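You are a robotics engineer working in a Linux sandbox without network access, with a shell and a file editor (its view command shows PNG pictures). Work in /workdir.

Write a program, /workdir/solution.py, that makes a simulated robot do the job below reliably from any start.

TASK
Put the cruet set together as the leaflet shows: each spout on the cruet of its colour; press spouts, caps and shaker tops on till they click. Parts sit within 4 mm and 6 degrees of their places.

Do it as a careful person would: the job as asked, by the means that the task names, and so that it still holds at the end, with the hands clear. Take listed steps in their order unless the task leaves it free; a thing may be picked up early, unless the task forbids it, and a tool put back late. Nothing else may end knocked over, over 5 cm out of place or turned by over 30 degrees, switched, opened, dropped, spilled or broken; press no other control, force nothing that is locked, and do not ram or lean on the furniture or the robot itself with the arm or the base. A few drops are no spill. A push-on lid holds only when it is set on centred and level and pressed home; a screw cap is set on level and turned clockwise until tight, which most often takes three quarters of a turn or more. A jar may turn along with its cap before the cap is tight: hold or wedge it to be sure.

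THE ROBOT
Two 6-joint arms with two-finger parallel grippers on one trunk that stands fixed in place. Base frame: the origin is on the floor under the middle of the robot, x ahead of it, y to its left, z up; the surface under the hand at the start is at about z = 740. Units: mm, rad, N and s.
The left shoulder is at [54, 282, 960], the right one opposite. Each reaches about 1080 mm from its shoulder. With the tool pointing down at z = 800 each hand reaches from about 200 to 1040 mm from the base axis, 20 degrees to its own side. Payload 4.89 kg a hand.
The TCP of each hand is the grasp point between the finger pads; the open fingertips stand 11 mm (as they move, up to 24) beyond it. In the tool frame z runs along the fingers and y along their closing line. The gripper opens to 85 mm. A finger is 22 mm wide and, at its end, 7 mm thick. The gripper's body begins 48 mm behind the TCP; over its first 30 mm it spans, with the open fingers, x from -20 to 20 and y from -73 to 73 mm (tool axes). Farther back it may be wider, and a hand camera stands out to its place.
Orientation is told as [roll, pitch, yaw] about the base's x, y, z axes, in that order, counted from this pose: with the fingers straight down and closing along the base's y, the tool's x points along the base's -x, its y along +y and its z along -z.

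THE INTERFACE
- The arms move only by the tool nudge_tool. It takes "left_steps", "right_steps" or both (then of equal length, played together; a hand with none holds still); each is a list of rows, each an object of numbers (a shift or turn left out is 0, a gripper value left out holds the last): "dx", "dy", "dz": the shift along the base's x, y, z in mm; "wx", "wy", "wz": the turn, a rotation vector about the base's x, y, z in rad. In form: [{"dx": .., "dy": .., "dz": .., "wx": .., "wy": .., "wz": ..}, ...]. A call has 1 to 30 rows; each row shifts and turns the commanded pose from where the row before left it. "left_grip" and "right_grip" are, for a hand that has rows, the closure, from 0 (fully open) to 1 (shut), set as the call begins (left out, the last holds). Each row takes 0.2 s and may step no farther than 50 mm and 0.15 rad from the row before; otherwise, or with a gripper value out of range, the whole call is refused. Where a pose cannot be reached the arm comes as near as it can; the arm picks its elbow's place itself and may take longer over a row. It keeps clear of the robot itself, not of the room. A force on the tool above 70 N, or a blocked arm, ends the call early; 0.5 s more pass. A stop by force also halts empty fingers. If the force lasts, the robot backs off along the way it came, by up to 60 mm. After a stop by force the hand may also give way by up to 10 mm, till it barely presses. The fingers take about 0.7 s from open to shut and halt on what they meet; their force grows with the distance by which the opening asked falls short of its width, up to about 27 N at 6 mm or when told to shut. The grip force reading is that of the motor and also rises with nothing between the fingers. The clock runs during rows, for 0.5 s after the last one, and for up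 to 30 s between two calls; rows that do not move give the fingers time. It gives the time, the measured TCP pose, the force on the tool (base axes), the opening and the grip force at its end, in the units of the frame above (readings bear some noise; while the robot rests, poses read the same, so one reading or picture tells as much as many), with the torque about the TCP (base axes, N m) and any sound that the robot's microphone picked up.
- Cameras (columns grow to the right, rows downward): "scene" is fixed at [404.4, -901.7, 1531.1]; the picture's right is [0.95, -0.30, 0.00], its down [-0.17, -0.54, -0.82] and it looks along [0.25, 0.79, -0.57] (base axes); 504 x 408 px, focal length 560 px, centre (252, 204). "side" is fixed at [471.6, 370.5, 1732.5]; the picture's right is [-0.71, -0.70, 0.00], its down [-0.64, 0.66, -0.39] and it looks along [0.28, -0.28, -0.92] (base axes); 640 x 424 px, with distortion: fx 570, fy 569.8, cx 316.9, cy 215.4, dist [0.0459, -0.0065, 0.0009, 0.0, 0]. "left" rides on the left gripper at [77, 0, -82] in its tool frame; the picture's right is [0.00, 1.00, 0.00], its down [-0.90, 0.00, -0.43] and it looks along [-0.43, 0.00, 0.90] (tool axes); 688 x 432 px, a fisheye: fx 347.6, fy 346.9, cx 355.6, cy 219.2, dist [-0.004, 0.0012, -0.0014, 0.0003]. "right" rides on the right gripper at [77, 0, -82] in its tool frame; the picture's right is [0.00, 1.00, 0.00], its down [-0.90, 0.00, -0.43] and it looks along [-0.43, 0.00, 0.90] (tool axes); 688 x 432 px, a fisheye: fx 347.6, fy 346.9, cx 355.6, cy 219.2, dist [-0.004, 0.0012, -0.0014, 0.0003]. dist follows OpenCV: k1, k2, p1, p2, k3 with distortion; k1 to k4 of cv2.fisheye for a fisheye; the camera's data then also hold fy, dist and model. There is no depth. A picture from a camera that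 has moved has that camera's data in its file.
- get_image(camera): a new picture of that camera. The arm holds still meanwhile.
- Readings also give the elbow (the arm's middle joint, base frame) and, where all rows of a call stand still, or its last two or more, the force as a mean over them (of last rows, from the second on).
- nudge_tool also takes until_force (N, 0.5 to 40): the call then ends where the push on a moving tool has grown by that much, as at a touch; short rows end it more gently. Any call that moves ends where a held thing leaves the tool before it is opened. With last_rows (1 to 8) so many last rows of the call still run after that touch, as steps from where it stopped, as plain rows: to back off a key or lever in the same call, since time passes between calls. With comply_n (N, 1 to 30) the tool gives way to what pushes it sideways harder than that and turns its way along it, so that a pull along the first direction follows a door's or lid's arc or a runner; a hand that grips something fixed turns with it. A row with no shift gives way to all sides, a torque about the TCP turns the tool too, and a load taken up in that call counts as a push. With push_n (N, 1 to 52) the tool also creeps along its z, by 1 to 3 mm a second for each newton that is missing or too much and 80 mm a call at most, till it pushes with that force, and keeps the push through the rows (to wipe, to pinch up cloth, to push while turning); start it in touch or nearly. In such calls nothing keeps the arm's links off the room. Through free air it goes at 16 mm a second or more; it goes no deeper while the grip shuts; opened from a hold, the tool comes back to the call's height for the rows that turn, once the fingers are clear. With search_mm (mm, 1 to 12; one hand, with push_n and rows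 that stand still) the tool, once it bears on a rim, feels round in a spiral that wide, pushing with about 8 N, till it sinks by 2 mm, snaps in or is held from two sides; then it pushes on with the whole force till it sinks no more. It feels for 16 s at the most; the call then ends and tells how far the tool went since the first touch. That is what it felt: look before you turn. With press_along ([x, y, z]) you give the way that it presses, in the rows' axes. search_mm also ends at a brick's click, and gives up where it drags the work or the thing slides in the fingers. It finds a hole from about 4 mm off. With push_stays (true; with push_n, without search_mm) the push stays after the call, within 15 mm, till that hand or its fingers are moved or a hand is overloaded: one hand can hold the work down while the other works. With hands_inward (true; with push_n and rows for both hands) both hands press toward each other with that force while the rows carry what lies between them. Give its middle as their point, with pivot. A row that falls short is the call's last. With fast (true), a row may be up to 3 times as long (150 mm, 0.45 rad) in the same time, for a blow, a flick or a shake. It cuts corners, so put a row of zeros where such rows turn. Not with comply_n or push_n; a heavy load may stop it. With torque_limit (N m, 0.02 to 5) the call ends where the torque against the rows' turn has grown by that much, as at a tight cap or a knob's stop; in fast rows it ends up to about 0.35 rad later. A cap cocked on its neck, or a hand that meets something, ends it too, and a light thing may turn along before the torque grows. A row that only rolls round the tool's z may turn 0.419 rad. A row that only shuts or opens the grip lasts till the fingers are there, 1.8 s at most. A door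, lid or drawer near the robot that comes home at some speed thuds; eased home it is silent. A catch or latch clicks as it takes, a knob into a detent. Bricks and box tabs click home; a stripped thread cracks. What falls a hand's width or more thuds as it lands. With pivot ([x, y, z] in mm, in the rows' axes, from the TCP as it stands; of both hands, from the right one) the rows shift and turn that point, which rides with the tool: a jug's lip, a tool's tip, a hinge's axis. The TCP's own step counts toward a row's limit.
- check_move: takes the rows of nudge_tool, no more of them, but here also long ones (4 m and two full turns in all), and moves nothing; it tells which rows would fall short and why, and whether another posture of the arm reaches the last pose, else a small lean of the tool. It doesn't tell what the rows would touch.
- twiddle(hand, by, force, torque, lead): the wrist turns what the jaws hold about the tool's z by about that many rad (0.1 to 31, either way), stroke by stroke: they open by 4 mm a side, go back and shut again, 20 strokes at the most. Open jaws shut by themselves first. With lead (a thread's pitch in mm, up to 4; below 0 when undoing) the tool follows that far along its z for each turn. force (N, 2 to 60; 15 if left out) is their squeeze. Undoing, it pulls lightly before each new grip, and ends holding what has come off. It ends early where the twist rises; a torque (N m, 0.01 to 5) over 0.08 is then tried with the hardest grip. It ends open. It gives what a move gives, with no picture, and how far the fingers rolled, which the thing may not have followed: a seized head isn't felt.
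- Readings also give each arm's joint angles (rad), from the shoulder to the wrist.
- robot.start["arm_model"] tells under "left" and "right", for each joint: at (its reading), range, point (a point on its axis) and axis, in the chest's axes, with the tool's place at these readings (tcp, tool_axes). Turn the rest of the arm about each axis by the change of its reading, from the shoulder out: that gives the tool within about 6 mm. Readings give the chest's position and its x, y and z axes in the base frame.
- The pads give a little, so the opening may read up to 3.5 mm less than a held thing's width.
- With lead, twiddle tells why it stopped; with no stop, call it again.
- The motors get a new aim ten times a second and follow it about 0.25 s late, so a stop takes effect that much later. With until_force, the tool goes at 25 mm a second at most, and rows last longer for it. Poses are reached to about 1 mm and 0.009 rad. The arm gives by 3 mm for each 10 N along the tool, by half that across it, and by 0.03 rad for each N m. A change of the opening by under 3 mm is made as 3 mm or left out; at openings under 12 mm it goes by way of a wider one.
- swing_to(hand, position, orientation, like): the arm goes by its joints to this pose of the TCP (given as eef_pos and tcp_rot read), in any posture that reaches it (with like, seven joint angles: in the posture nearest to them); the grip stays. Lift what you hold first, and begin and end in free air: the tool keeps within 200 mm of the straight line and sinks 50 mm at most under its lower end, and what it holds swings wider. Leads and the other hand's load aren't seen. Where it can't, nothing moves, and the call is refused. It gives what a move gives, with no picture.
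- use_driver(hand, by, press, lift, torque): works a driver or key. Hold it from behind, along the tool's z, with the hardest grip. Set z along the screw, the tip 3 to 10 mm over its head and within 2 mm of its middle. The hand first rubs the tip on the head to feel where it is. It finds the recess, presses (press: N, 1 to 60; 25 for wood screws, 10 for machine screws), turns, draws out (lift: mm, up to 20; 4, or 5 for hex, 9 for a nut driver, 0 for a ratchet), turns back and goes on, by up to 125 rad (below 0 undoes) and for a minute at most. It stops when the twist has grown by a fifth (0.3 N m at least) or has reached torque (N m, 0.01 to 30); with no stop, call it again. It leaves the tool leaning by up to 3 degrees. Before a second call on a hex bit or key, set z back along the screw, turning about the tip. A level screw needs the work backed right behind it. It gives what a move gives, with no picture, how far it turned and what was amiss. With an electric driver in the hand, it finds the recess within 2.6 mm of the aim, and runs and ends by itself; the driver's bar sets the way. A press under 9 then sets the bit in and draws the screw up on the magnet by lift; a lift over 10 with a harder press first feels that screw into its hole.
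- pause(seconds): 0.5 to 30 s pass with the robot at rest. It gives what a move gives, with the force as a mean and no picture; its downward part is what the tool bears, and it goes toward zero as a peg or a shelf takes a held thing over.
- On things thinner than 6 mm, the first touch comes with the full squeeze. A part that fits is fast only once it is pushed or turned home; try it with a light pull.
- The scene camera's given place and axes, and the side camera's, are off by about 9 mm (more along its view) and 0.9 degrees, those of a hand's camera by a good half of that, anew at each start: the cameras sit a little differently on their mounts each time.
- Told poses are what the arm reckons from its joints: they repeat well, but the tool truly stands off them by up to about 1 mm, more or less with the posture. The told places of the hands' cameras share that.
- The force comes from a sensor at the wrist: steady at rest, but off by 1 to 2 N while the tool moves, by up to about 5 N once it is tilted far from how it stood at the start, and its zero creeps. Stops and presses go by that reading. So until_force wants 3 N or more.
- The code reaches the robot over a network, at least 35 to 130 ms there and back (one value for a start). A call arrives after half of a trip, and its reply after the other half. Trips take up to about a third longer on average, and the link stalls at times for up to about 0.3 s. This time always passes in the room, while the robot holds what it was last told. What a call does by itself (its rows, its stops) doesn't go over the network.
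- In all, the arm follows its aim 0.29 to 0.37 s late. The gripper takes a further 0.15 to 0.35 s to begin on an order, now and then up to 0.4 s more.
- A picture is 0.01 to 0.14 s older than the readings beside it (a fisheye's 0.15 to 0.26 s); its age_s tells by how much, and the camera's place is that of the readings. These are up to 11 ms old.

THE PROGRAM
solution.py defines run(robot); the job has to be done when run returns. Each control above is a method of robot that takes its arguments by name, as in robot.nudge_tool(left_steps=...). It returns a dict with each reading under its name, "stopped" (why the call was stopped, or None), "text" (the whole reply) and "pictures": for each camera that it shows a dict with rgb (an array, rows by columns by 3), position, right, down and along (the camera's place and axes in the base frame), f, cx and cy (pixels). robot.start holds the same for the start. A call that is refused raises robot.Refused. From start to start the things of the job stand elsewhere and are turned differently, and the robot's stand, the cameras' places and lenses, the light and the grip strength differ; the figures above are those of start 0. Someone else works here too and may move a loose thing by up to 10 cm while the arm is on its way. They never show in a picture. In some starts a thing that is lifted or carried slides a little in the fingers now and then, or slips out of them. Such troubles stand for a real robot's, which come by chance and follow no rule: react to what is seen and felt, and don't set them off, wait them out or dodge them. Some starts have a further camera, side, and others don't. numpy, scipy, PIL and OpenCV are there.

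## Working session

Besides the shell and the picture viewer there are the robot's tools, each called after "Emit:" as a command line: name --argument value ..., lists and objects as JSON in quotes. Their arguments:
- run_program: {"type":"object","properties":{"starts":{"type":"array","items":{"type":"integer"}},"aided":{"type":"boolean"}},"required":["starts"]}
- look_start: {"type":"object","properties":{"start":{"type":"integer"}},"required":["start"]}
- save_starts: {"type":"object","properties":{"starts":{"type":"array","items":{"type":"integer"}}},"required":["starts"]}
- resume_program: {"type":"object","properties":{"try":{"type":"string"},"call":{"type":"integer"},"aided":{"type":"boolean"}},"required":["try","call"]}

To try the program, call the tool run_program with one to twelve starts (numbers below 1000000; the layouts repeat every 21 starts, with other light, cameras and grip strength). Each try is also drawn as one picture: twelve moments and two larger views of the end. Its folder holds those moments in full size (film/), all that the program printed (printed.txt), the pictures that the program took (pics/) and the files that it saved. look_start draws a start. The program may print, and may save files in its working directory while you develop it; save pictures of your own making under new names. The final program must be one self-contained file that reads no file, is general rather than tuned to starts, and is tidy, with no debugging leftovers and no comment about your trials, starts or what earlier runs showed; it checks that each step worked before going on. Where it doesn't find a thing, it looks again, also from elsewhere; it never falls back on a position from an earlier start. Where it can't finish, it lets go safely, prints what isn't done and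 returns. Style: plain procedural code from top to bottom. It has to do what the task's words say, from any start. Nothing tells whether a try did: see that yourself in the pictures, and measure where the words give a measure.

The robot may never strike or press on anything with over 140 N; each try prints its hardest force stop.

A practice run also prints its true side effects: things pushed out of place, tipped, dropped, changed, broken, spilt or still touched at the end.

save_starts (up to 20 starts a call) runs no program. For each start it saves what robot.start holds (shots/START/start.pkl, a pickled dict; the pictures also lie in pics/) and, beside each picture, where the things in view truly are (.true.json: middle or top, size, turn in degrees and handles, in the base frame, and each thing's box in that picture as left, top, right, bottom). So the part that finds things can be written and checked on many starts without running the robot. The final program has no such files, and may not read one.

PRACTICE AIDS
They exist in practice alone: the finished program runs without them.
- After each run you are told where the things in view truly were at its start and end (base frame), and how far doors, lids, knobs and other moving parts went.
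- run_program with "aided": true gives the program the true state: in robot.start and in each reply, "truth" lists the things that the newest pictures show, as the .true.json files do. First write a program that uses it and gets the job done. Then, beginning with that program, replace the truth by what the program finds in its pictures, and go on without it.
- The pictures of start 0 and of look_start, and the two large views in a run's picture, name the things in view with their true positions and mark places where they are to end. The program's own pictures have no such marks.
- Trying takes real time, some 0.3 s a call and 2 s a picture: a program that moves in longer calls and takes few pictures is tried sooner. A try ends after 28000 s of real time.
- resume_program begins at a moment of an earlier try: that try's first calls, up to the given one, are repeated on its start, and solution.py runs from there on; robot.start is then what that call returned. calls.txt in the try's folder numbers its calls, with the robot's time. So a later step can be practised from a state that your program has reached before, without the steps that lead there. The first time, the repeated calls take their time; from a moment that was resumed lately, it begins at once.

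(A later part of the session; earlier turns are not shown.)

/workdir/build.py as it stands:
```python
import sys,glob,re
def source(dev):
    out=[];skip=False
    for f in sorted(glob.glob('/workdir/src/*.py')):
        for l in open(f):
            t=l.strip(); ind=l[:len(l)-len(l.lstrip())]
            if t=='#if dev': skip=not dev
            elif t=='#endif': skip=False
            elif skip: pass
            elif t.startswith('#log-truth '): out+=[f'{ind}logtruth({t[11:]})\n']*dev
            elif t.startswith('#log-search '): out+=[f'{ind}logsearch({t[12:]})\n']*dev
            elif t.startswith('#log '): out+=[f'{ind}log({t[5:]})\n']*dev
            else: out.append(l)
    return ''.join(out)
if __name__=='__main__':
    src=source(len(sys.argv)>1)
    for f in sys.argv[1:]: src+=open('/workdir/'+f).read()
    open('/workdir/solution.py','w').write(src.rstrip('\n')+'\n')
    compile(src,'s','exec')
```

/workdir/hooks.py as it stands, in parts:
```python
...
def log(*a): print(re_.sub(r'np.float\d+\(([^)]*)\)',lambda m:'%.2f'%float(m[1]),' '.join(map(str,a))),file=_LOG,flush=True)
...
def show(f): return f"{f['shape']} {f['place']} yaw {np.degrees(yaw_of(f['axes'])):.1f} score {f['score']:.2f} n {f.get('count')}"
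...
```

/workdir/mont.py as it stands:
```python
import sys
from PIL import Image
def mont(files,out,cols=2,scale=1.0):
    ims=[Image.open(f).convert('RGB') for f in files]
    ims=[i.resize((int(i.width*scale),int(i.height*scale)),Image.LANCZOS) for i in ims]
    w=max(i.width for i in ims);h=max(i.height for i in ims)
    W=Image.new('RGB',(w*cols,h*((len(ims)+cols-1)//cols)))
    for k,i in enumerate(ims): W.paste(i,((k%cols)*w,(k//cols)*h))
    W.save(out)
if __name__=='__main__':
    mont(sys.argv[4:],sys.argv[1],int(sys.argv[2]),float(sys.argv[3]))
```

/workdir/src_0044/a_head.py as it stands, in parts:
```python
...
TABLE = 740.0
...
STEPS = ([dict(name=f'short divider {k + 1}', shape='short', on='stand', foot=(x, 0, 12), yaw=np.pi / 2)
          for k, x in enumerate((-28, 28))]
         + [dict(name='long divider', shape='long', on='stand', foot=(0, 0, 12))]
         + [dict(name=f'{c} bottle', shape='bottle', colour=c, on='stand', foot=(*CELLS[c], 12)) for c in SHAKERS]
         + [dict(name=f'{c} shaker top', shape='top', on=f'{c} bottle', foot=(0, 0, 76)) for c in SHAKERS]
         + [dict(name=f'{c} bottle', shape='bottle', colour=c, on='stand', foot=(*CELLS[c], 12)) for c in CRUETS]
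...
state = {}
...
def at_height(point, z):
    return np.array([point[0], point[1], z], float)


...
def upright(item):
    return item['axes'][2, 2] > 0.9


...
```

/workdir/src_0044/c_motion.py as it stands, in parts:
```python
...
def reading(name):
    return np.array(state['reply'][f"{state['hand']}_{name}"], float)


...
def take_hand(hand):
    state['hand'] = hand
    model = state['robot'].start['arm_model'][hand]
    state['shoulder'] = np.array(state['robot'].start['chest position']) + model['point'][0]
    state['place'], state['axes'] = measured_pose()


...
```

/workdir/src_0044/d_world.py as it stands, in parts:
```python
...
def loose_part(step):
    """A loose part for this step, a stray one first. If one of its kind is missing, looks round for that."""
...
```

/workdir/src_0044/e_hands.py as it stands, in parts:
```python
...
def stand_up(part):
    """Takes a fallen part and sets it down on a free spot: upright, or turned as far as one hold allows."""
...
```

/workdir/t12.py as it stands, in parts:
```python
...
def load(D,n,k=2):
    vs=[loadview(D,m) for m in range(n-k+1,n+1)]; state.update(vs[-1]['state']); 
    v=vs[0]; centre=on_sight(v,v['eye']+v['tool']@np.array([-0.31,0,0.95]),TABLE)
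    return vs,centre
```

```bash
cd /workdir && sed -n 330,600p src/e_hands.py | sed -n '40,300p'
```

```text
def stand_up(part):
    """Takes a fallen part and sets it down on a free spot: upright, or turned as far as one hold allows."""
    plan = plan_rescue(part)
    moved = (plan['room'] < 0 or plan['cost'] > WORST_HOLD) and make_room(part, plan)
    forget(part)
    #log 'RESCUE', plan['cost'] < 99 and (plan['place'], angles_of(plan['place'], plan['axes']), {k: round(v, 2) for k, v in plan.items() if np.ndim(v) == 0})
    if moved or plan['cost'] > WORST_HOLD:
        return
    place, axes = plan['place'], plan['axes']
    if travel(at_height(place, rims_of(part)[:, 2].max() + 45), axes, clear_height() + 40, **grip(plan['wide'])):
        move((place, axes), step=8, until_force=7)
        set_opening(0)
        if abs(opening() - plan['width']) < 5:
            offset = axes.T @ (part['place'] - measured_pose()[0])
            offset[1] -= (axes.T @ (middle_of(part) - measured_pose()[0]))[1]
            state['held'] = dict(part, place=offset, axes=axes.T @ part['axes'])
        else:
            set_opening(plan['wide'])
    shift(30 * UP, step=10)
    if state['held'] and part['shape'] in DIVIDERS:
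        change_to_faces()
    if state['held']:
        set_down(plan['pitch'])


# ---------------------------------------------------------------- putting parts in

def press(force, lowest):
    """Presses down harder and harder, till a click, this force or this height, then eases off."""
    idle = reading('wrist_force')[2]
    for _ in range(15):
        push = reading('wrist_force')[2] - idle
        #log 'PRESS', round(push, 1), round(reading('eef_pos')[2] - lowest, 1), state['clicked']
        if state['clicked'] or push > force or reading('eef_pos')[2] < lowest:
            break
        shift(-np.clip(0.5 * (force - push), 3, 8 if push < 4 else 3) * UP, step=4)
    if state['place'][2] < reading('eef_pos')[2] - 2:
        move((at_height(state['place'], reading('eef_pos')[2] - 0.5), state['axes']))


def hover_by(seat):
    """Takes the held part over its seat, a lid a little aside so that it does not hide its neck."""
    shape = seat['shape']
    place, axes = tool_for(seat)
    place = place + (GRIPS[shape][3] + play_of(seat)) * UP
    if shape in LIDS:
        place = at_height(place - (SOLIDS[shape][0][2] + 12) * heading(yaw_of(axes)), max(place[2], clear_height() - 4))
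    travel(drawn_in(place, axes), axes, clear_height() if apart(state['place'], place) > 100 else place[2], still=3)


def show_end(seat):
    """Holds a divider over the stand so that the camera sees its end against the stand's floor."""
    held, half = state['held'], SOLIDS[seat['shape']][0][2]
    end = held['place'] + held['axes'] @ [half * np.sign(held['axes'][0, 0]), 0, 17]
    for tilt in (0, -0.15, 0.15, -0.3, 0.3, -0.45):
        axes = tool_for(seat)[1] @ turn([0, tilt, 0])
        ray = axes @ (end - CAMERA_PLACE)
        behind = seat['place'] + (half - 30) * heading(yaw_of(axes))
        place = behind + ray * (65 + 2 * half * abs(tilt)) / ray[2] - axes @ end
        if reachable(place, axes, 808):
            break
    travel(drawn_in(place, axes), axes, clear_height() if apart(state['place'], place) > 120 else place[2], still=3)


def aim_at_seat(step, in_doubt):
    """Hovers by the seat with the part, and measures the part and what is to carry it. Gives the seat, or None."""
    shape, turned = step['shape'], state['held']['turn']
    for last in (False, False, True):
        if shape in DIVIDERS:
            show_end(seat_for(step, state['stand'], turned))
            if state['held']:
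                measure_divider(look(), 8 if in_doubt else 4)
        if state['held']:
            hover_by(seat_for(step, support_of(step), turned))
        if not state['held']:
            break
        view = look()
        if shape not in DIVIDERS:
            measure_held(view, in_doubt)
        if shape in LIDS:
            support = support_of(step)
            found = measure(view, support, 3, known(support) + in_hand(view))
            #log 'SUPPORT', show(found), found['place'] - support['place']
            if found['score'] > 0.15:
                return seat_for(step, found, turned)
        seen = follow_stand(view)
        if not state['held']:
            break
        if seen and shape not in LIDS and (last or apart(view['tcp'], reading('eef_pos')) < 2):
            return seat_for(step, state['stand'], turned)
    return None


def level_on_rim(step):
    """Presses the held divider on the stand's wall that runs the same way. This sets it level between the pads."""
    wall = (np.sign(step['foot'][0]) * 87, 0, 46)
    if step['shape'] == 'long':
        wall = (0, 59 * np.sign(state['stand']['axes'][:, 1] @ (state['shoulder'] - state['stand']['place'])), 46)
    rim = seat_for(dict(step, foot=wall), state['stand'], state['held']['turn'])
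    place, axes = tool_for(rim)
    travel(place + 30 * UP, axes, place[2] + 35)
    if not move((place - 14 * UP, axes), step=4, until_force=9) and state['held']:
        #log 'LEVEL', reading('eef_pos') - place
        state['held']['place'] = state['held']['place'] - (reading('eef_pos')[2] - place[2]) * UP @ axes


def put_in(step):
    """Lowers the held part lightly into its seat. Gives the seat with how far short of it the part is, or None."""
    shape, depth = step['shape'], GRIPS[step['shape']][3]
    spacing = 0.7 if shape in DIVIDERS else 1.2
    for tries, aside in enumerate(((0, 0), (0, 0), (1, 0), (-1, 0), (0, 1), (0, -1))):
        seat = aim_at_seat(step, tries > 0)
        if seat is None:
            return None
        place, axes = tool_for(seat)
        place = place + spacing * seat['axes'] @ [*aside, 0]
        state['clicked'] = False
        move((at_height(place, state['place'][2]), axes), (place + (depth + 9) * UP, axes),
             (place + (depth + 5) * UP, axes), step=15, still=2)
        move((place + (depth + 2) * UP, axes), (place - 5 * UP, axes), step=3.5, until_force=4)
        #log 'TOUCH', step['name'], (reading('eef_pos')[2] - place[2]).round(1), reading('eef_pos') - place
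        #log-truth step
        short = reading('eef_pos')[2] - place[2]
        if state['held'] and (shape in LIDS or 1.5 < short < 10):
            press(11 if shape == 'cap' and short < 4 else 7, place[2] - 3)
        if not state['held']:
            return None
        short = reading('eef_pos')[2] - place[2]
        if state['clicked'] or short < 5.5:
            return dict(seat, short=short)
        move((at_height(state['place'], place[2] + depth + 10), axes), step=12)
        if shape in DIVIDERS and state['held']:
            level_on_rim(step)
        if not state['held']:
            return None
    return None


def check_seated(seat):
    """Looks at the part in its seat, if need be from a second side. Gives it as it was found there, or None."""
    for yaw in (None, 1.2):
        view = look() if yaw is None else look_at(middle_of(seat), 170, yaw)
        found = measure(view, seat, 2, [] if seat['shape'] in DIVIDERS else known())
        #log 'RESULT', show(found), found['place'] - seat['place']
        if found['score'] > 0.15:
            return found
    return None


def press_home(part):
    """Presses on a part's top with shut fingers, a lid till it clicks. Gives how far short of its seat it stays."""
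    lid = part['shape'] in LIDS
    top = part['place'] + (height_of(part['shape']) + 1.3 * lid) * UP
    axes = tool_axes(yaw_of(state['axes'] @ POINTING_DOWN))
    if not reachable(top + 50 * UP, axes):
        axes = state['axes']
    edge = 9 * np.clip(axes[2, 0] / 0.14, -1, 1) * axes[:, 0]
    place = top + edge - fingertip(0) * axes[:, 2] + 2 * abs(axes[2, 0]) * UP
    move((at_height(place, state['place'][2]), axes), still=2, **grip(12 * (part['shape'] == 'bottle')))
    move((place + 14 * UP, axes), step=15)
    move((place + 3 * UP, axes), step=5, until_force=6)
    press(34 if lid else 12, place[2] - 8)
    short = reading('eef_pos')[2] - place[2]
    #log 'PRESSED', state['clicked'], round(short, 1)
    move((drawn_in(place + 28 * UP, axes), axes))
    return short


# ---------------------------------------------------------------- the grey tray

def note_tray():
    """Notes where the grey tray belongs, before anything is done that moves it."""
    if state['trays']:
        state.setdefault('tray home', dict(state['trays']['grey']))


def slide_tray(goal):
    """Pinches the grey tray by its near rim and slides it to this pose."""
    tray = state['trays']['grey']
    back = back_of(tray)
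    rim = tray['place'] - 148 * back + 7 * UP
    axes = min((tool_axes(np.arctan2(back[1], back[0]) + side * np.pi / 2) for side in (1, -1)),
               key=lambda axes: abs(posture(rim, axes)[1]))
    place, rotation = rim + fingertip(4) * UP, spin(np.arcsin(np.cross(back, back_of(goal))[2]))
    travel(place + 22 * UP, axes, clear_height(), **grip(22))
    if move((place, axes), step=8, until_force=5):
        set_opening(0)
        if 2 < opening() < 7:
            move((goal['place'] + rotation @ (place - tray['place']), rotation @ axes), step=10, still=1)
            for item in [part for part in state['loose'] if tray_under(part['place']) is tray] + [tray]:
                item.update(place=at_height(state['place'] + rotation @ (item['place'] - place), item['place'][2]),
                            axes=rotation @ item['axes'])
        set_opening(20)
    shift(40 * UP)


def put_tray_back():
    """Slides the grey tray to where it belongs, if the work has moved it."""
    for yaw in (0, 0.9, -0.9, 0):
        if 'tray home' in state:
            follow_tray('grey', [look_at(state['trays']['grey']['place'], 330, yaw)])
            tray, home = state['trays']['grey'], state['tray home']
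            if apart(tray['place'], home['place']) < 15 and back_of(tray) @ back_of(home) > 0.99:
                del state['tray home']
            else:
                slide_tray(home)


def bring_within_reach():
    """Slides the grey tray nearer, as far as that gives a better hold of the dividers and keeps clear of the stand."""
    tray, stand = state['trays']['grey'], state['stand']
    back = back_of(tray)
    dividers = [part for part in state['loose'] if part['shape'] in DIVIDERS and tray_under(part['place']) is tray]
    corners = stand['place'] + ring(8, 93, 65, 0, 8)[0] @ stand['axes'].T
    costs = {}
    for distance in range(0, 140, 10):
        if distance and distance_to(dict(tray, place=tray['place'] - distance * back), corners).min() < 6:
            break
        plans = [plan_grasp(dict(part, place=part['place'] - distance * back), still_wanted(part['shape'])[0])
                 for part in dividers]
        costs[distance] = sum(plan['cost'] if plan else 20 for plan in plans) + distance / 30 + 3 * bool(distance)
    distance = min(costs, key=costs.get)
    #log 'SLIDE', distance, np.array(list(costs.values()))
    if distance:
        note_tray()
        slide_tray(dict(tray, place=tray['place'] - (distance + 4) * back))


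# ---------------------------------------------------------------- the job

def do_step(step):
```

```bash
cd /workdir && P=runs/045_start154/pics; python3 mont.py v/m154.png 3 0.85 $P/060_left.png $P/070_left.png $P/079_left.png $P/096_left.png $P/113_left.png $P/145_left.png $P/162_left.png $P/178_left.png $P/195_left.png; cat t44.py; grep -n "def replay_start" -A32 dev.py
```

```text
from dev import *
import sys,time
D='runs/042_start124/'
VERB[0]=False
it=replay_start(D)
for name,shapes in TRAYS.items(): V=survey(state['trays'][name]['place'],shapes)
# seat the first 11 steps
st=state['stand']
if (st['place']+st['axes']@[-56,28,0])[1]>100: st['axes']=st['axes']@spin(np.pi)
for s in STEPS[:10]:
    sup=support_of(s); p=seat_for(s,sup)
    state['seated'].append(thing(s['shape'],(p['place']-st['place'])@st['axes'],st['axes'].T@p['axes'],name=s['name'],home=True))
state['loose']=[p for p in state['loose'] if p['shape'] in('spout','cap')]
pickle.dump({k:v for k,v in state.items()},open('s124.pkl','wb'))
P=lambda n: picview(D+f'pics/{n}_left.png')
VERB[0]=True
shade=state['shades'][('bottle','red')]; print(shade)
far=[P(249),P(251)]
gs=fallen_guesses(far,'bottle',shade,np.array([649.,-49,740]))
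near=[P(253),P(255),P(258)]
print('NEAR')
p=lying_at(near,'bottle',shade,middle_of(gs[0]),gs[:1])
ims=[draw(v,gs[:1],3,crop=(np.array([649.,-142,776]),75)) for v in far]+[draw(v,gs[:1],2,crop=(np.array([649.,-142,776]),112)) for v in near]
sheet(ims,3)
state['place'],state['axes']=np.array([600.,0,950]),POINTING_DOWN
pl=plan_rescue(p); print({k:v for k,v in pl.items() if k!='axes'}, pl['axes'][2])
57:def replay_start(D):
58-    """find_stand, find_trays, lay_out_table on the pictures of a clean run; gives the iterator of later files"""
59-    files=[f for f in sorted(glob.glob(D+'pics/*_left.png')) if '/000_' not in f]
60-    it=iter(files); G['look_at']=lambda *a,**k: picview(next(it))
61-    sc=json.load(open(D+'pics/000_scene.json'))
62-    class R: start=dict(pictures=dict(scene=sc))
63-    state.update(mount=np.zeros(6), held=None, clicked=False, stand=None, trays={}, loose=[], seated=[], shades={}, searches=0,hand='left',shoulder=np.array([54.,282,960]))
64-    assert find_stand(R); find_trays(); lay_out_table()
65-    return it
```

View /workdir/v/m154.png

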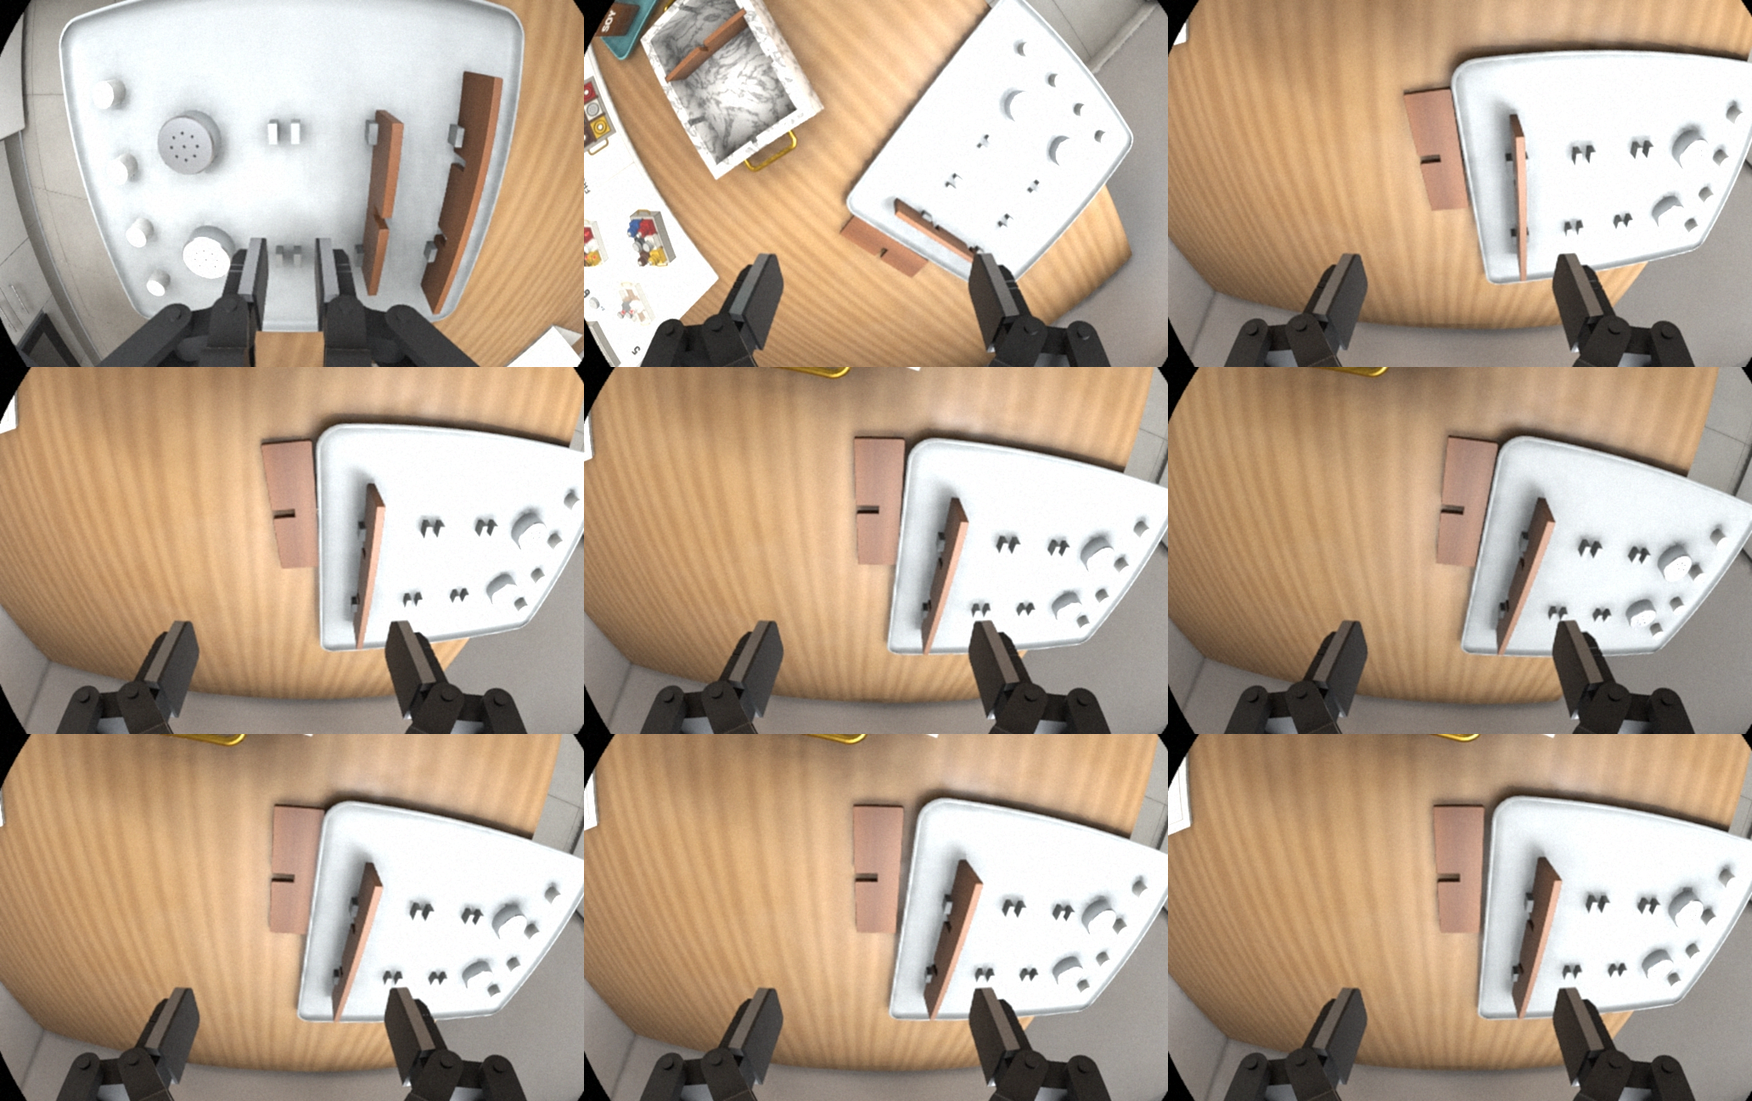

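```bash
cd /workdir && sed -n '/^def do_step/,$p' src/e_hands.py; sed -n '/===== blue spout cap/,/===== yellow spout cap/p' runs/046_start154/log.txt | grep -v "^  #" | cut -c1-200
```

```text
def do_step(step):
    """Fetches a part and seats it, beginning anew if it is lost or sits badly. Tells whether it is in its seat."""
    for tries in range(9):
        part = loose_part(step)
        if part and not upright(part):
            stand_up(part)
            continue
        plan = part and plan_grasp(part, step)
        if not plan:
            return False
        #log 'PLAN', plan
        seat = pick_up(part, plan) and put_in(step)
        if not seat:
            if state['held'] and tries and step['shape'] in ('top', 'cap'):
                state['held'] = upside_down(state['held'])
            laid = state['held'] and set_down(plan['pitch'])
            if laid and upright(laid):
                forget(laid)
            continue
        let_go()
        state['last seen'] = on_floor(seat['place'])
        found, short = check_seated(seat), seat['short']
        home = state['clicked'] if step['shape'] in LIDS else short < 1.5
        for _ in range(2):
            if found and not home:
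                short = press_home(found)
                home = state['clicked'] if step['shape'] in LIDS else -5 < short < 2.5
        if home or (found and -5 < short < 2.5):
            stand, found = state['stand'], found or seat
            state['seated'].append(thing(step['shape'], (found['place'] - stand['place']) @ stand['axes'],
                                         stand['axes'].T @ found['axes'], name=step['name'], home=home))
            del state['last seen']
            return True
        if found and short > 0:
            state['loose'].append(dict(found, place=found['place'] + short * UP, colour=step.get('colour'),
                                       shade=part['shade']))
    return False


def report():
    """Looks the set over from two sides and prints what is not done."""
    views = [look_at(state['stand']['place'] + 80 * UP, 230, yaw) for yaw in (1.0, 0)]
    parts = {part['name']: part for part in seated()}
    unseen = [name for name, part in parts.items() if part['shape'] in LIDS
              and best_of(measure(view, part, 3, known(part)) for view in views)['score'] < 0.13]
    faults = {'Not done': [step['name'] for step in STEPS if step['name'] not in parts],
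              'In place, but no click was heard': [name for name, part in parts.items() if not part['home']],
              'Not seen in its place at the end': unseen}
    for fault, names in faults.items():
        if names:
            print(f"{fault}: {', '.join(names)}.")
    if not any(faults.values()):
        print('The cruet set is put together.')


def assemble():
    """Finds the parts and seats them one after the other, as far as that succeeds."""
    if state['trays']:
        for name, shapes in TRAYS.items():
            survey(state['trays'][name]['place'], shapes)
        bring_within_reach()
    for step in STEPS:
        #log '=====', step['name']
        if not do_step(step):
            return
        if step['shape'] == 'long':
            put_tray_back()


def run(robot):
    state.update(robot=robot, reply=robot.start, mount=np.zeros(6), held=None, clicked=False, stand=None, trays={},
                 loose=[], seated=[], shades={}, searches=0)
    take_hand('right')
    move((PARKING, tool_axes(0)))
    take_hand('left')
    if not find_stand(robot):
        print('Nothing is done: the stand was not found.')
        return
    find_trays()
    lay_out_table()
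    try:
        assemble()
    except robot.Refused as reason:
        print(f'The robot refused a move: {reason}')
        take_hand('left')
        if state['held']:
            set_down(0.0)
    #log '=====', 'end'
    put_tray_back()
    report()
    move((drawn_in(state['place'] + 120 * UP, state['axes']), state['axes']))
===== blue spout cap
PLAN {'yaw': 1.57, 'pitch': 0, 'along': 0, 'turn': 5.76, 'cost': 0.17}
PICK cap [906.18 417.92 744.14] yaw 0.0 score 0.16 n 65 [-0.8  -1.62  0.  ]
HELD 0.35 n 39 [-0.08  0.1  -3.15] [-0. -0. -0.]
SUPPORT spout [840.43 187.75 828.14] yaw 13.9 score 0.26 n 158 [-0.67 -0.46  0.  ]
TOUCH blue spout cap 12.9 [ 0.58  0.09 12.95]
   TRUTH white spout cap [841.0, 190.0, 868.0] -159.0 tilt 0 off [-2.04  0.58  2.39]
PRESS 0.0 15.9 False
PRESS 4.0 15.9 False
PRESS 9.7 15.9 False
HELD 0.31 n 37 [-0.05  0.02 -0.06] [-0. -0.  0.]
SUPPORT spout [840.29 187.83 828.14] yaw 13.9 score 0.25 n 158 [-0.82 -0.37  0.  ]
TOUCH blue spout cap 13.1 [ 0.13 -0.15 13.11]
   TRUTH white spout cap [841.0, 189.0, 868.0] -158.0 tilt 1 off [-1.54 -0.16  2.55]
PRESS 0.0 16.1 False
PRESS 6.8 16.1 False
PRESS 10.6 16.0 False
HELD 0.29 n 37 [-0.03  0.03  0.08] [-0. -0.  0.]
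SUPPORT spout [840.72 188.07 828.14] yaw 13.9 score 0.27 n 158 [-0.39 -0.13  0.  ]
TOUCH blue spout cap 12.9 [-0.28 -0.33 12.93]
   TRUTH white spout cap [842.0, 189.0, 868.0] -158.0 tilt 0 off [-1.55 -0.    2.38]
PRESS 0.0 15.9 False
PRESS 5.3 15.9 False
PRESS 10.5 15.8 False
HELD 0.30 n 37 [-0.05  0.01 -0.06] [-0. -0.  0.]
SUPPORT spout [840.49 188.1  828.14] yaw 13.9 score 0.25 n 158 [-0.62 -0.11  0.  ]
TOUCH blue spout cap 13.1 [-0.13  0.63 13.09]
   TRUTH white spout cap [840.0, 190.0, 868.0] -158.0 tilt 0 off [-1.11 -0.44  2.54]
PRESS 0.0 16.1 False
PRESS 6.8 16.1 False
PRESS 10.1 16.0 False
HELD 0.37 n 37 [-0.04  0.03 -0.01] [-0. -0. -0.]
SUPPORT spout [840.75 187.92 828.14] yaw 13.9 score 0.26 n 158 [-0.36 -0.28  0.  ]
TOUCH blue spout cap 13.0 [ 0.1  -0.58 13.  ]
   TRUTH white spout cap [842.0, 190.0, 868.0] -158.0 tilt 1 off [-1.68 -0.3   2.44]
PRESS 0.0 16.0 False
PRESS 5.2 16.0 False
PRESS 9.4 16.0 False
HELD 0.30 n 37 [-0.03  0.03  0.06] [ 0. -0.  0.]
SUPPORT spout [840.8  188.07 828.14] yaw 13.9 score 0.24 n 158 [-0.31 -0.13  0.  ]
TOUCH blue spout cap 4.1 [ 0.1  -0.49  4.14]
   TRUTH white spout cap [841.0, 188.0, 859.0] -158.0 tilt 1 off [-1.63  0.05  2.58]
PRESS 0.0 7.1 False
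PRESS 3.4 7.0 False
PRESS 7.5 5.9 True
RESULT cap [840.95 188.06 850.14] yaw -16.1 score 0.28 n 65 [ 0.16 -0.01  0.  ]
===== yellow spout cap
```

```bash
cd /workdir && cat exp8.py; sed -n '/^def loose_part/,/^$/p' src/d_world.py; grep -n "^def " src/d_world.py src/c_motion.py | cut -d: -f3 | tr '\n' ' '; sed -n '/^def find_fallen/,/^def loose_part/p' src/d_world.py
```

```text
CASES=['/workdir/runs/035_start%s.pkl'%s for s in('106/v053','107/v046','109/v076','110/v071')]
def run(robot):
    state.update(robot=robot,reply=robot.start)
    snaps=[_pk.load(open(p,'rb')) for p in CASES]
    d=min(snaps,key=lambda s:np.linalg.norm(s['tcp']-robot.start['left_eef_pos']))
    state.update(d['state']); take_hand('left')
    state['last seen']=at_height(reading('eef_pos'),TABLE)
    step=state['cur']; log('=====',step['name'])
    if not do_step(step): log('FAILED',step['name'])
    put_tray_back(); print(step['name'],'->',state['seated'][-1]['name'])
def loose_part(step):
    """A loose part for this step, a stray one first. If one of its kind is missing, looks round for that."""
    kind, home = kind_of(step), 'teal' if step['shape'] in TRAYS['teal'] else 'grey'
    places = [state.pop('last seen')] * 2 if 'last seen' in state else []
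    places += [state['trays'][home]['place']] if state['trays'] else []
    places += [on_table(-40, left) for left in (0, 200, -200, 400, -400)]
    for place in places:
        if missing(kind):
            views = survey(place, TRAYS[home], -0.5 * (state['searches'] % 4), expecting=kind not in state['shades'])
            state['searches'] += 1
            if missing(kind) and kind in state['shades']:
                find_fallen(views, kind, place)
            #log-search kind, place
    if missing(kind) and state['trays']:
        survey(state['trays'][home]['place'], [step['shape']], -0.5 * (state['searches'] % 4))
    return min((part for part in state['loose'] if kind_of(part) == kind), default=None, key=lambda part: (
        upright(part), bool(tray_under(part['place'])), apart(part['place'], state['shoulder'])))
def seated(stand=None) def known(but=None) def tray_under(place) def back_of(tray) def clips() def on_floor(place) def rested(item) def find_stand(robot) def stand_from_afar(yaw) def follow_stand(view) def redness(view, tray) def find_trays() def lay_out_table() def on_table(back, left) def follow_tray(name, views) def still_wanted(shape) def crowded(part, others) def upright_guesses(view, shape, centre) def score_in(views, part, others) def standing(views, shape, centre, old, expecting) def survey(centre, shapes, yaw=0.0, expecting=True) def patches(views, maps, shape, centre, count) def tumbled(views, shape, place) def lying_at(views, shape, shade, place, hints=()) def divider_places(views, shape, centre) def fallen_guesses(views, shape, shade, centre) def find_fallen(views, kind, centre) def kind_of(part) def missing(kind) def loose_part(step) def reading(name) def opening() def measured_pose() def posture(place, axes) def reachable(place, axes, farthest=802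) def bearing_at(place) def send(rows, **options) def angles_of(place, axes) def drawn_in(place, axes) def rows_through(poses, step=45.0) def move(*poses, step=45.0, still=0, **options) def shift(by, **options) def grip(width) def set_opening(width) def look() def take_hand(hand) def play_of(part) def clear_height() def travel(place, axes, height, **options) def look_at(target, distance, yaw=0.0, pitch=0.15) def find_fallen(views, kind, centre):
    """Looks for a part of this kind that lies near the centre, and notes it if a nearer look bears it out."""
    shape, shade = kind[0], state['shades'][kind]
    for guess in fallen_guesses(views, shape, shade, centre):
        near = [look_at(middle_of(guess), 200, yaw, pitch) for yaw, pitch in ((0, 0.25), (-0.8, -0.25), (0.8, -0.25))]
        part = lying_at(near, shape, shade, middle_of(guess), [guess])
        #log 'FALLEN', show(guess), '->', part['score'] and (show(part), 'middle', middle_of(part), 'tilt %.0f' % np.degrees(np.arccos(np.clip(part['axes'][2, 2], -1, 1))))
        if part['score'] > (0.13 if shape == 'bottle' else 0.165):
            axes = spin(yaw_of(part['axes'])) if part['axes'][2, 2] > 0.995 else part['axes']
            state['loose'].append(dict(part, axes=axes, colour=kind[1]))
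            return


def kind_of(part):
    return part['shape'], part.get('colour')


def missing(kind):
    """Whether fewer loose parts of this kind are known than are still wanted."""
    wanted = sum(kind_of(step) == kind for step in still_wanted(kind[0]))
    return sum(kind_of(part) == kind for part in state['loose']) < wanted


def loose_part(step):
```

```bash
cd /workdir && sed -n '/^def send/,$p' src/c_motion.py
```

```text
def send(rows, **options):
    """Plays rows of (shift, turn), keeping track of the pose, of clicks and of the held part. Tells whether all ran."""
    hand = state['hand']
    for first in range(0, len(rows), 30):
        part = rows[first:first + 30]
        steps = [dict(zip(('dx', 'dy', 'dz', 'wx', 'wy', 'wz'), map(float, row))) for row in part]
        state['reply'] = reply = state['robot'].nudge_tool(**{f'{hand}_steps': steps}, **options)
        sounds = ' '.join(line for line in reply['text'].split('\n') if line.startswith('heard'))
        state['clicked'] |= 'snap' in sounds or 'click' in sounds
        if 'left the tool' in reply['text']:
            state['reply'] = state['robot'].pause(seconds=1.0)
        if state['held'] and opening() < 3:
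            #log 'LOST', state['held']['shape'], reading('eef_pos')
            state['held'], state['last seen'] = None, at_height(reading('eef_pos'), TABLE)
        if reply['stopped'] or 'out of reach' in reply['text']:
            state['place'], state['axes'] = measured_pose()
            return False
        for row in part:
            state['place'], state['axes'] = state['place'] + row[:3], turn(row[3:]) @ state['axes']
    return True


def angles_of(place, axes):
    """The tool's roll, pitch and yaw, with the yaw counted so that the last joint stays within its range."""
    roll, pitch, yaw = Rotation.from_matrix(axes @ POINTING_DOWN).as_euler('xyz')
    middle = sum(posture(place, axes)[1:3])
    return np.array([roll, pitch, middle + (yaw - middle + np.pi) % (2 * np.pi) - np.pi])


def drawn_in(place, axes):
    """The place itself, or the nearest one toward the shoulder that the arm reaches with these axes."""
    inward = at_height(state['shoulder'] - place, 0) / apart(state['shoulder'], place)
    while posture(place, axes)[0] > 810 and apart(state['shoulder'], place) > 400:
        place = place + 3 * inward
    return place


def rows_through(poses, step=45.0):
    """Rows that take the tool from its commanded pose through these poses in straight lines."""
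    rows = []
    place, axes = state['place'], state['axes']
    for goal, goal_axes in poses:
        start, first, last = place, angles_of(place, axes), angles_of(goal, goal_axes)
        count = int(max(np.linalg.norm(goal - start) / step, np.linalg.norm(last - first) / 0.125)) + 1
        for s in np.arange(1, count + 1) / count:
            r = tool_axes(*(first + s * (last - first))[::-1])
            p = goal if s == 1 else drawn_in(start + s * (goal - start), r)
            row = np.r_[p - place, Rotation.from_matrix(r @ axes.T).as_rotvec()]
            pieces = int(max(np.linalg.norm(row[:3]) / 49, np.linalg.norm(row[3:]) / 0.148)) + 1
            rows += [row / pieces] * pieces
            place, axes = p, r
    return rows


def move(*poses, step=45.0, still=0, **options):
    """Moves through the poses and rests there for some rows. Tells whether it arrived."""
    arrived = send(rows_through(poses, step) + [np.zeros(6)] * still, **options)
    if arrived and still >= 2:
        place, axes = measured_pose()
        state['place'] = state['place'] + 0.6 * (place - state['place'])
        state['axes'] = turn(0.5 * Rotation.from_matrix(axes @ state['axes'].T).as_rotvec()) @ state['axes']
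    return arrived


def shift(by, **options):
    return move((state['place'] + by, state['axes']), **options)


def grip(width):
    """The option that sets the fingers to this opening as a move begins."""
    return {f"{state['hand']}_grip": float(np.clip(1 - width / 85.2, 0, 1))}


def set_opening(width):
    send([np.zeros(6)], **grip(width))


def look():
    """A picture from the hand camera. The arm has to be at rest."""
    picture = state['robot'].get_image(camera=state['hand'])['pictures'][state['hand']]
    return make_view(picture, reading('eef_pos'), opening())


def take_hand(hand):
    state['hand'] = hand
    model = state['robot'].start['arm_model'][hand]
    state['shoulder'] = np.array(state['robot'].start['chest position']) + model['point'][0]
    state['place'], state['axes'] = measured_pose()


def play_of(part):
    """The room to leave under a carried part, which may slide down between the pads."""
    return 24 if part['shape'] == 'bottle' else 14


def clear_height():
    """The TCP's height at which the fingers and what they hold pass over everything."""
    top = max([TRAY_FLOOR + height_of('bottle')] + [part['place'][2] + height_of(part['shape']) for part in seated()])
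    held = state['held']
    return top + (max(42, play_of(held) - (state['axes'] @ held['place'])[2]) if held else 44)


def travel(place, axes, height, **options):
    """Goes up to this height, over to the place and down to it."""
    start, start_axes = state['place'], state['axes']
    over = drawn_in(at_height(place, max(height, place[2])), axes)
    poses = [(over, axes)] + [(place, axes)] * bool(np.linalg.norm(over - place) > 1)
    if start[2] < height - 1:
        poses.insert(0, (drawn_in(at_height(start, height), start_axes), start_axes))
    return move(*poses, **options)


def look_at(target, distance, yaw=0.0, pitch=0.15):
    """A picture of the target from this far off, or from as near as the arm gets. yaw is counted from the arm's."""
    axes = tool_axes(bearing_at(target) + yaw, pitch)
    place = target - axes @ (CAMERA_PLACE + distance * np.array([-0.31, 0, 0.95]))
    height = clear_height()
    place = np.array([max(place[0], CHEST_CLEARANCE + max(0, 242 * axes[0, 2])), place[1], max(place[2], height)])
    travel(drawn_in(place, axes), axes, height, still=3, **({} if state['held'] else grip(85.2)))
    return look()
```

```bash
cd /workdir && cat > exp12.py <<'E'

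def _tr():
    for t in state['reply'].get('truth',[]):
        if 'divider' in t['name']: log('   TRUE',t['name'],t['centre'],t['yaw'],t['tilt'])
def run(robot):
    d=_pk.load(open('/workdir/runs/046_start154/v018.pkl','rb'))
    state.update(d['state']); state.update(robot=robot,reply=robot.start,held=None); take_hand('left')
    state['last seen']=at_height(reading('eef_pos'),TABLE)
    step=STEPS[1]; log('=====',step['name'])
    for k in range(4):
        part=loose_part(step); _tr()
        log('TRAY',show(state['trays']['grey']))
        if not part or upright(part): break
        stand_up(part)
    _tr()
E
python3 build.py hooks.py exp12.py
```

```text
(no output)
```

Emit:
resume_program --try "045_start154" --call 52 --aided true

```text
start 154: the program ran to its end; ended at 341 s after 56 calls; force stops 0; side effects: none; picture: runs/047_start154/film.png
truly, at the start (base frame, mm): marble cruet stand middle [805.0, 136.0, 763.0], turned -151.0 degrees; short divider middle [1010.0, 379.0, 761.0], turned -125.0 degrees; short divider middle [1055.0, 348.0, 761.0], turned -125.0 degrees; long divider middle [1100.0, 316.0, 761.0], turned -125.0 degrees; brown soy cruet middle [700.0, -39.0, 788.0], turned -133.0 degrees; blue vinegar cruet middle [645.0, -97.0, 788.0], turned -133.0 degrees; yellow patis cruet middle [590.0, -156.0, 788.0], turned -133.0 degrees; red ketchup cruet middle [642.0, 16.0, 788.0], turned -133.0 degrees; square salt shaker middle [587.0, -42.0, 788.0], turned -133.0 degrees; square pepper shaker middle [532.0, -101.0, 788.0], turned -133.0 degrees; brown cruet spout middle [491.0, 8.0, 760.0], turned -133.0 degrees; white spout cap middle [964.0, 502.0, 752.0], turned -125.0 degrees; blue cruet spout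 middle [570.0, 93.0, 760.0], turned -133.0 degrees; white spout cap middle [936.0, 462.0, 752.0], turned -125.0 degrees; yellow cruet spout middle [472.0, -80.0, 760.0], turned 58.0 degrees; white spout cap middle [907.0, 421.0, 752.0], turned -125.0 degrees
truly, at the end (base frame, mm): marble cruet stand middle [805.0, 136.0, 763.0], turned -151.0 degrees; short divider middle [780.0, 123.0, 769.0], turned 119.0 degrees; short divider middle [930.0, 314.0, 743.0], turned -138.0 degrees; long divider middle [943.0, 401.0, 761.0], turned -138.0 degrees; brown soy cruet middle [700.0, -39.0, 788.0], turned -133.0 degrees; blue vinegar cruet middle [645.0, -97.0, 788.0], turned -133.0 degrees; yellow patis cruet middle [590.0, -156.0, 788.0], turned -133.0 degrees; red ketchup cruet middle [642.0, 16.0, 788.0], turned -133.0 degrees; square salt shaker middle [587.0, -42.0, 788.0], turned -133.0 degrees; square pepper shaker middle [532.0, -101.0, 788.0], turned -133.0 degrees; brown cruet spout middle [491.0, 8.0, 760.0], turned -133.0 degrees; white spout cap middle [852.0, 609.0, 752.0], turned -139.0 degrees; blue cruet spout middle [570.0, 93.0, 760.0], turned -133.0 degrees; white spout cap middle [816.0, 573.0, 752.0], turned -141.0 degrees; yellow cruet spout middle [472.0, -80.0, 760.0], turned 58.0 degrees; white spout cap middle [780.0, 537.0, 752.0], turned -136.0 degrees
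```

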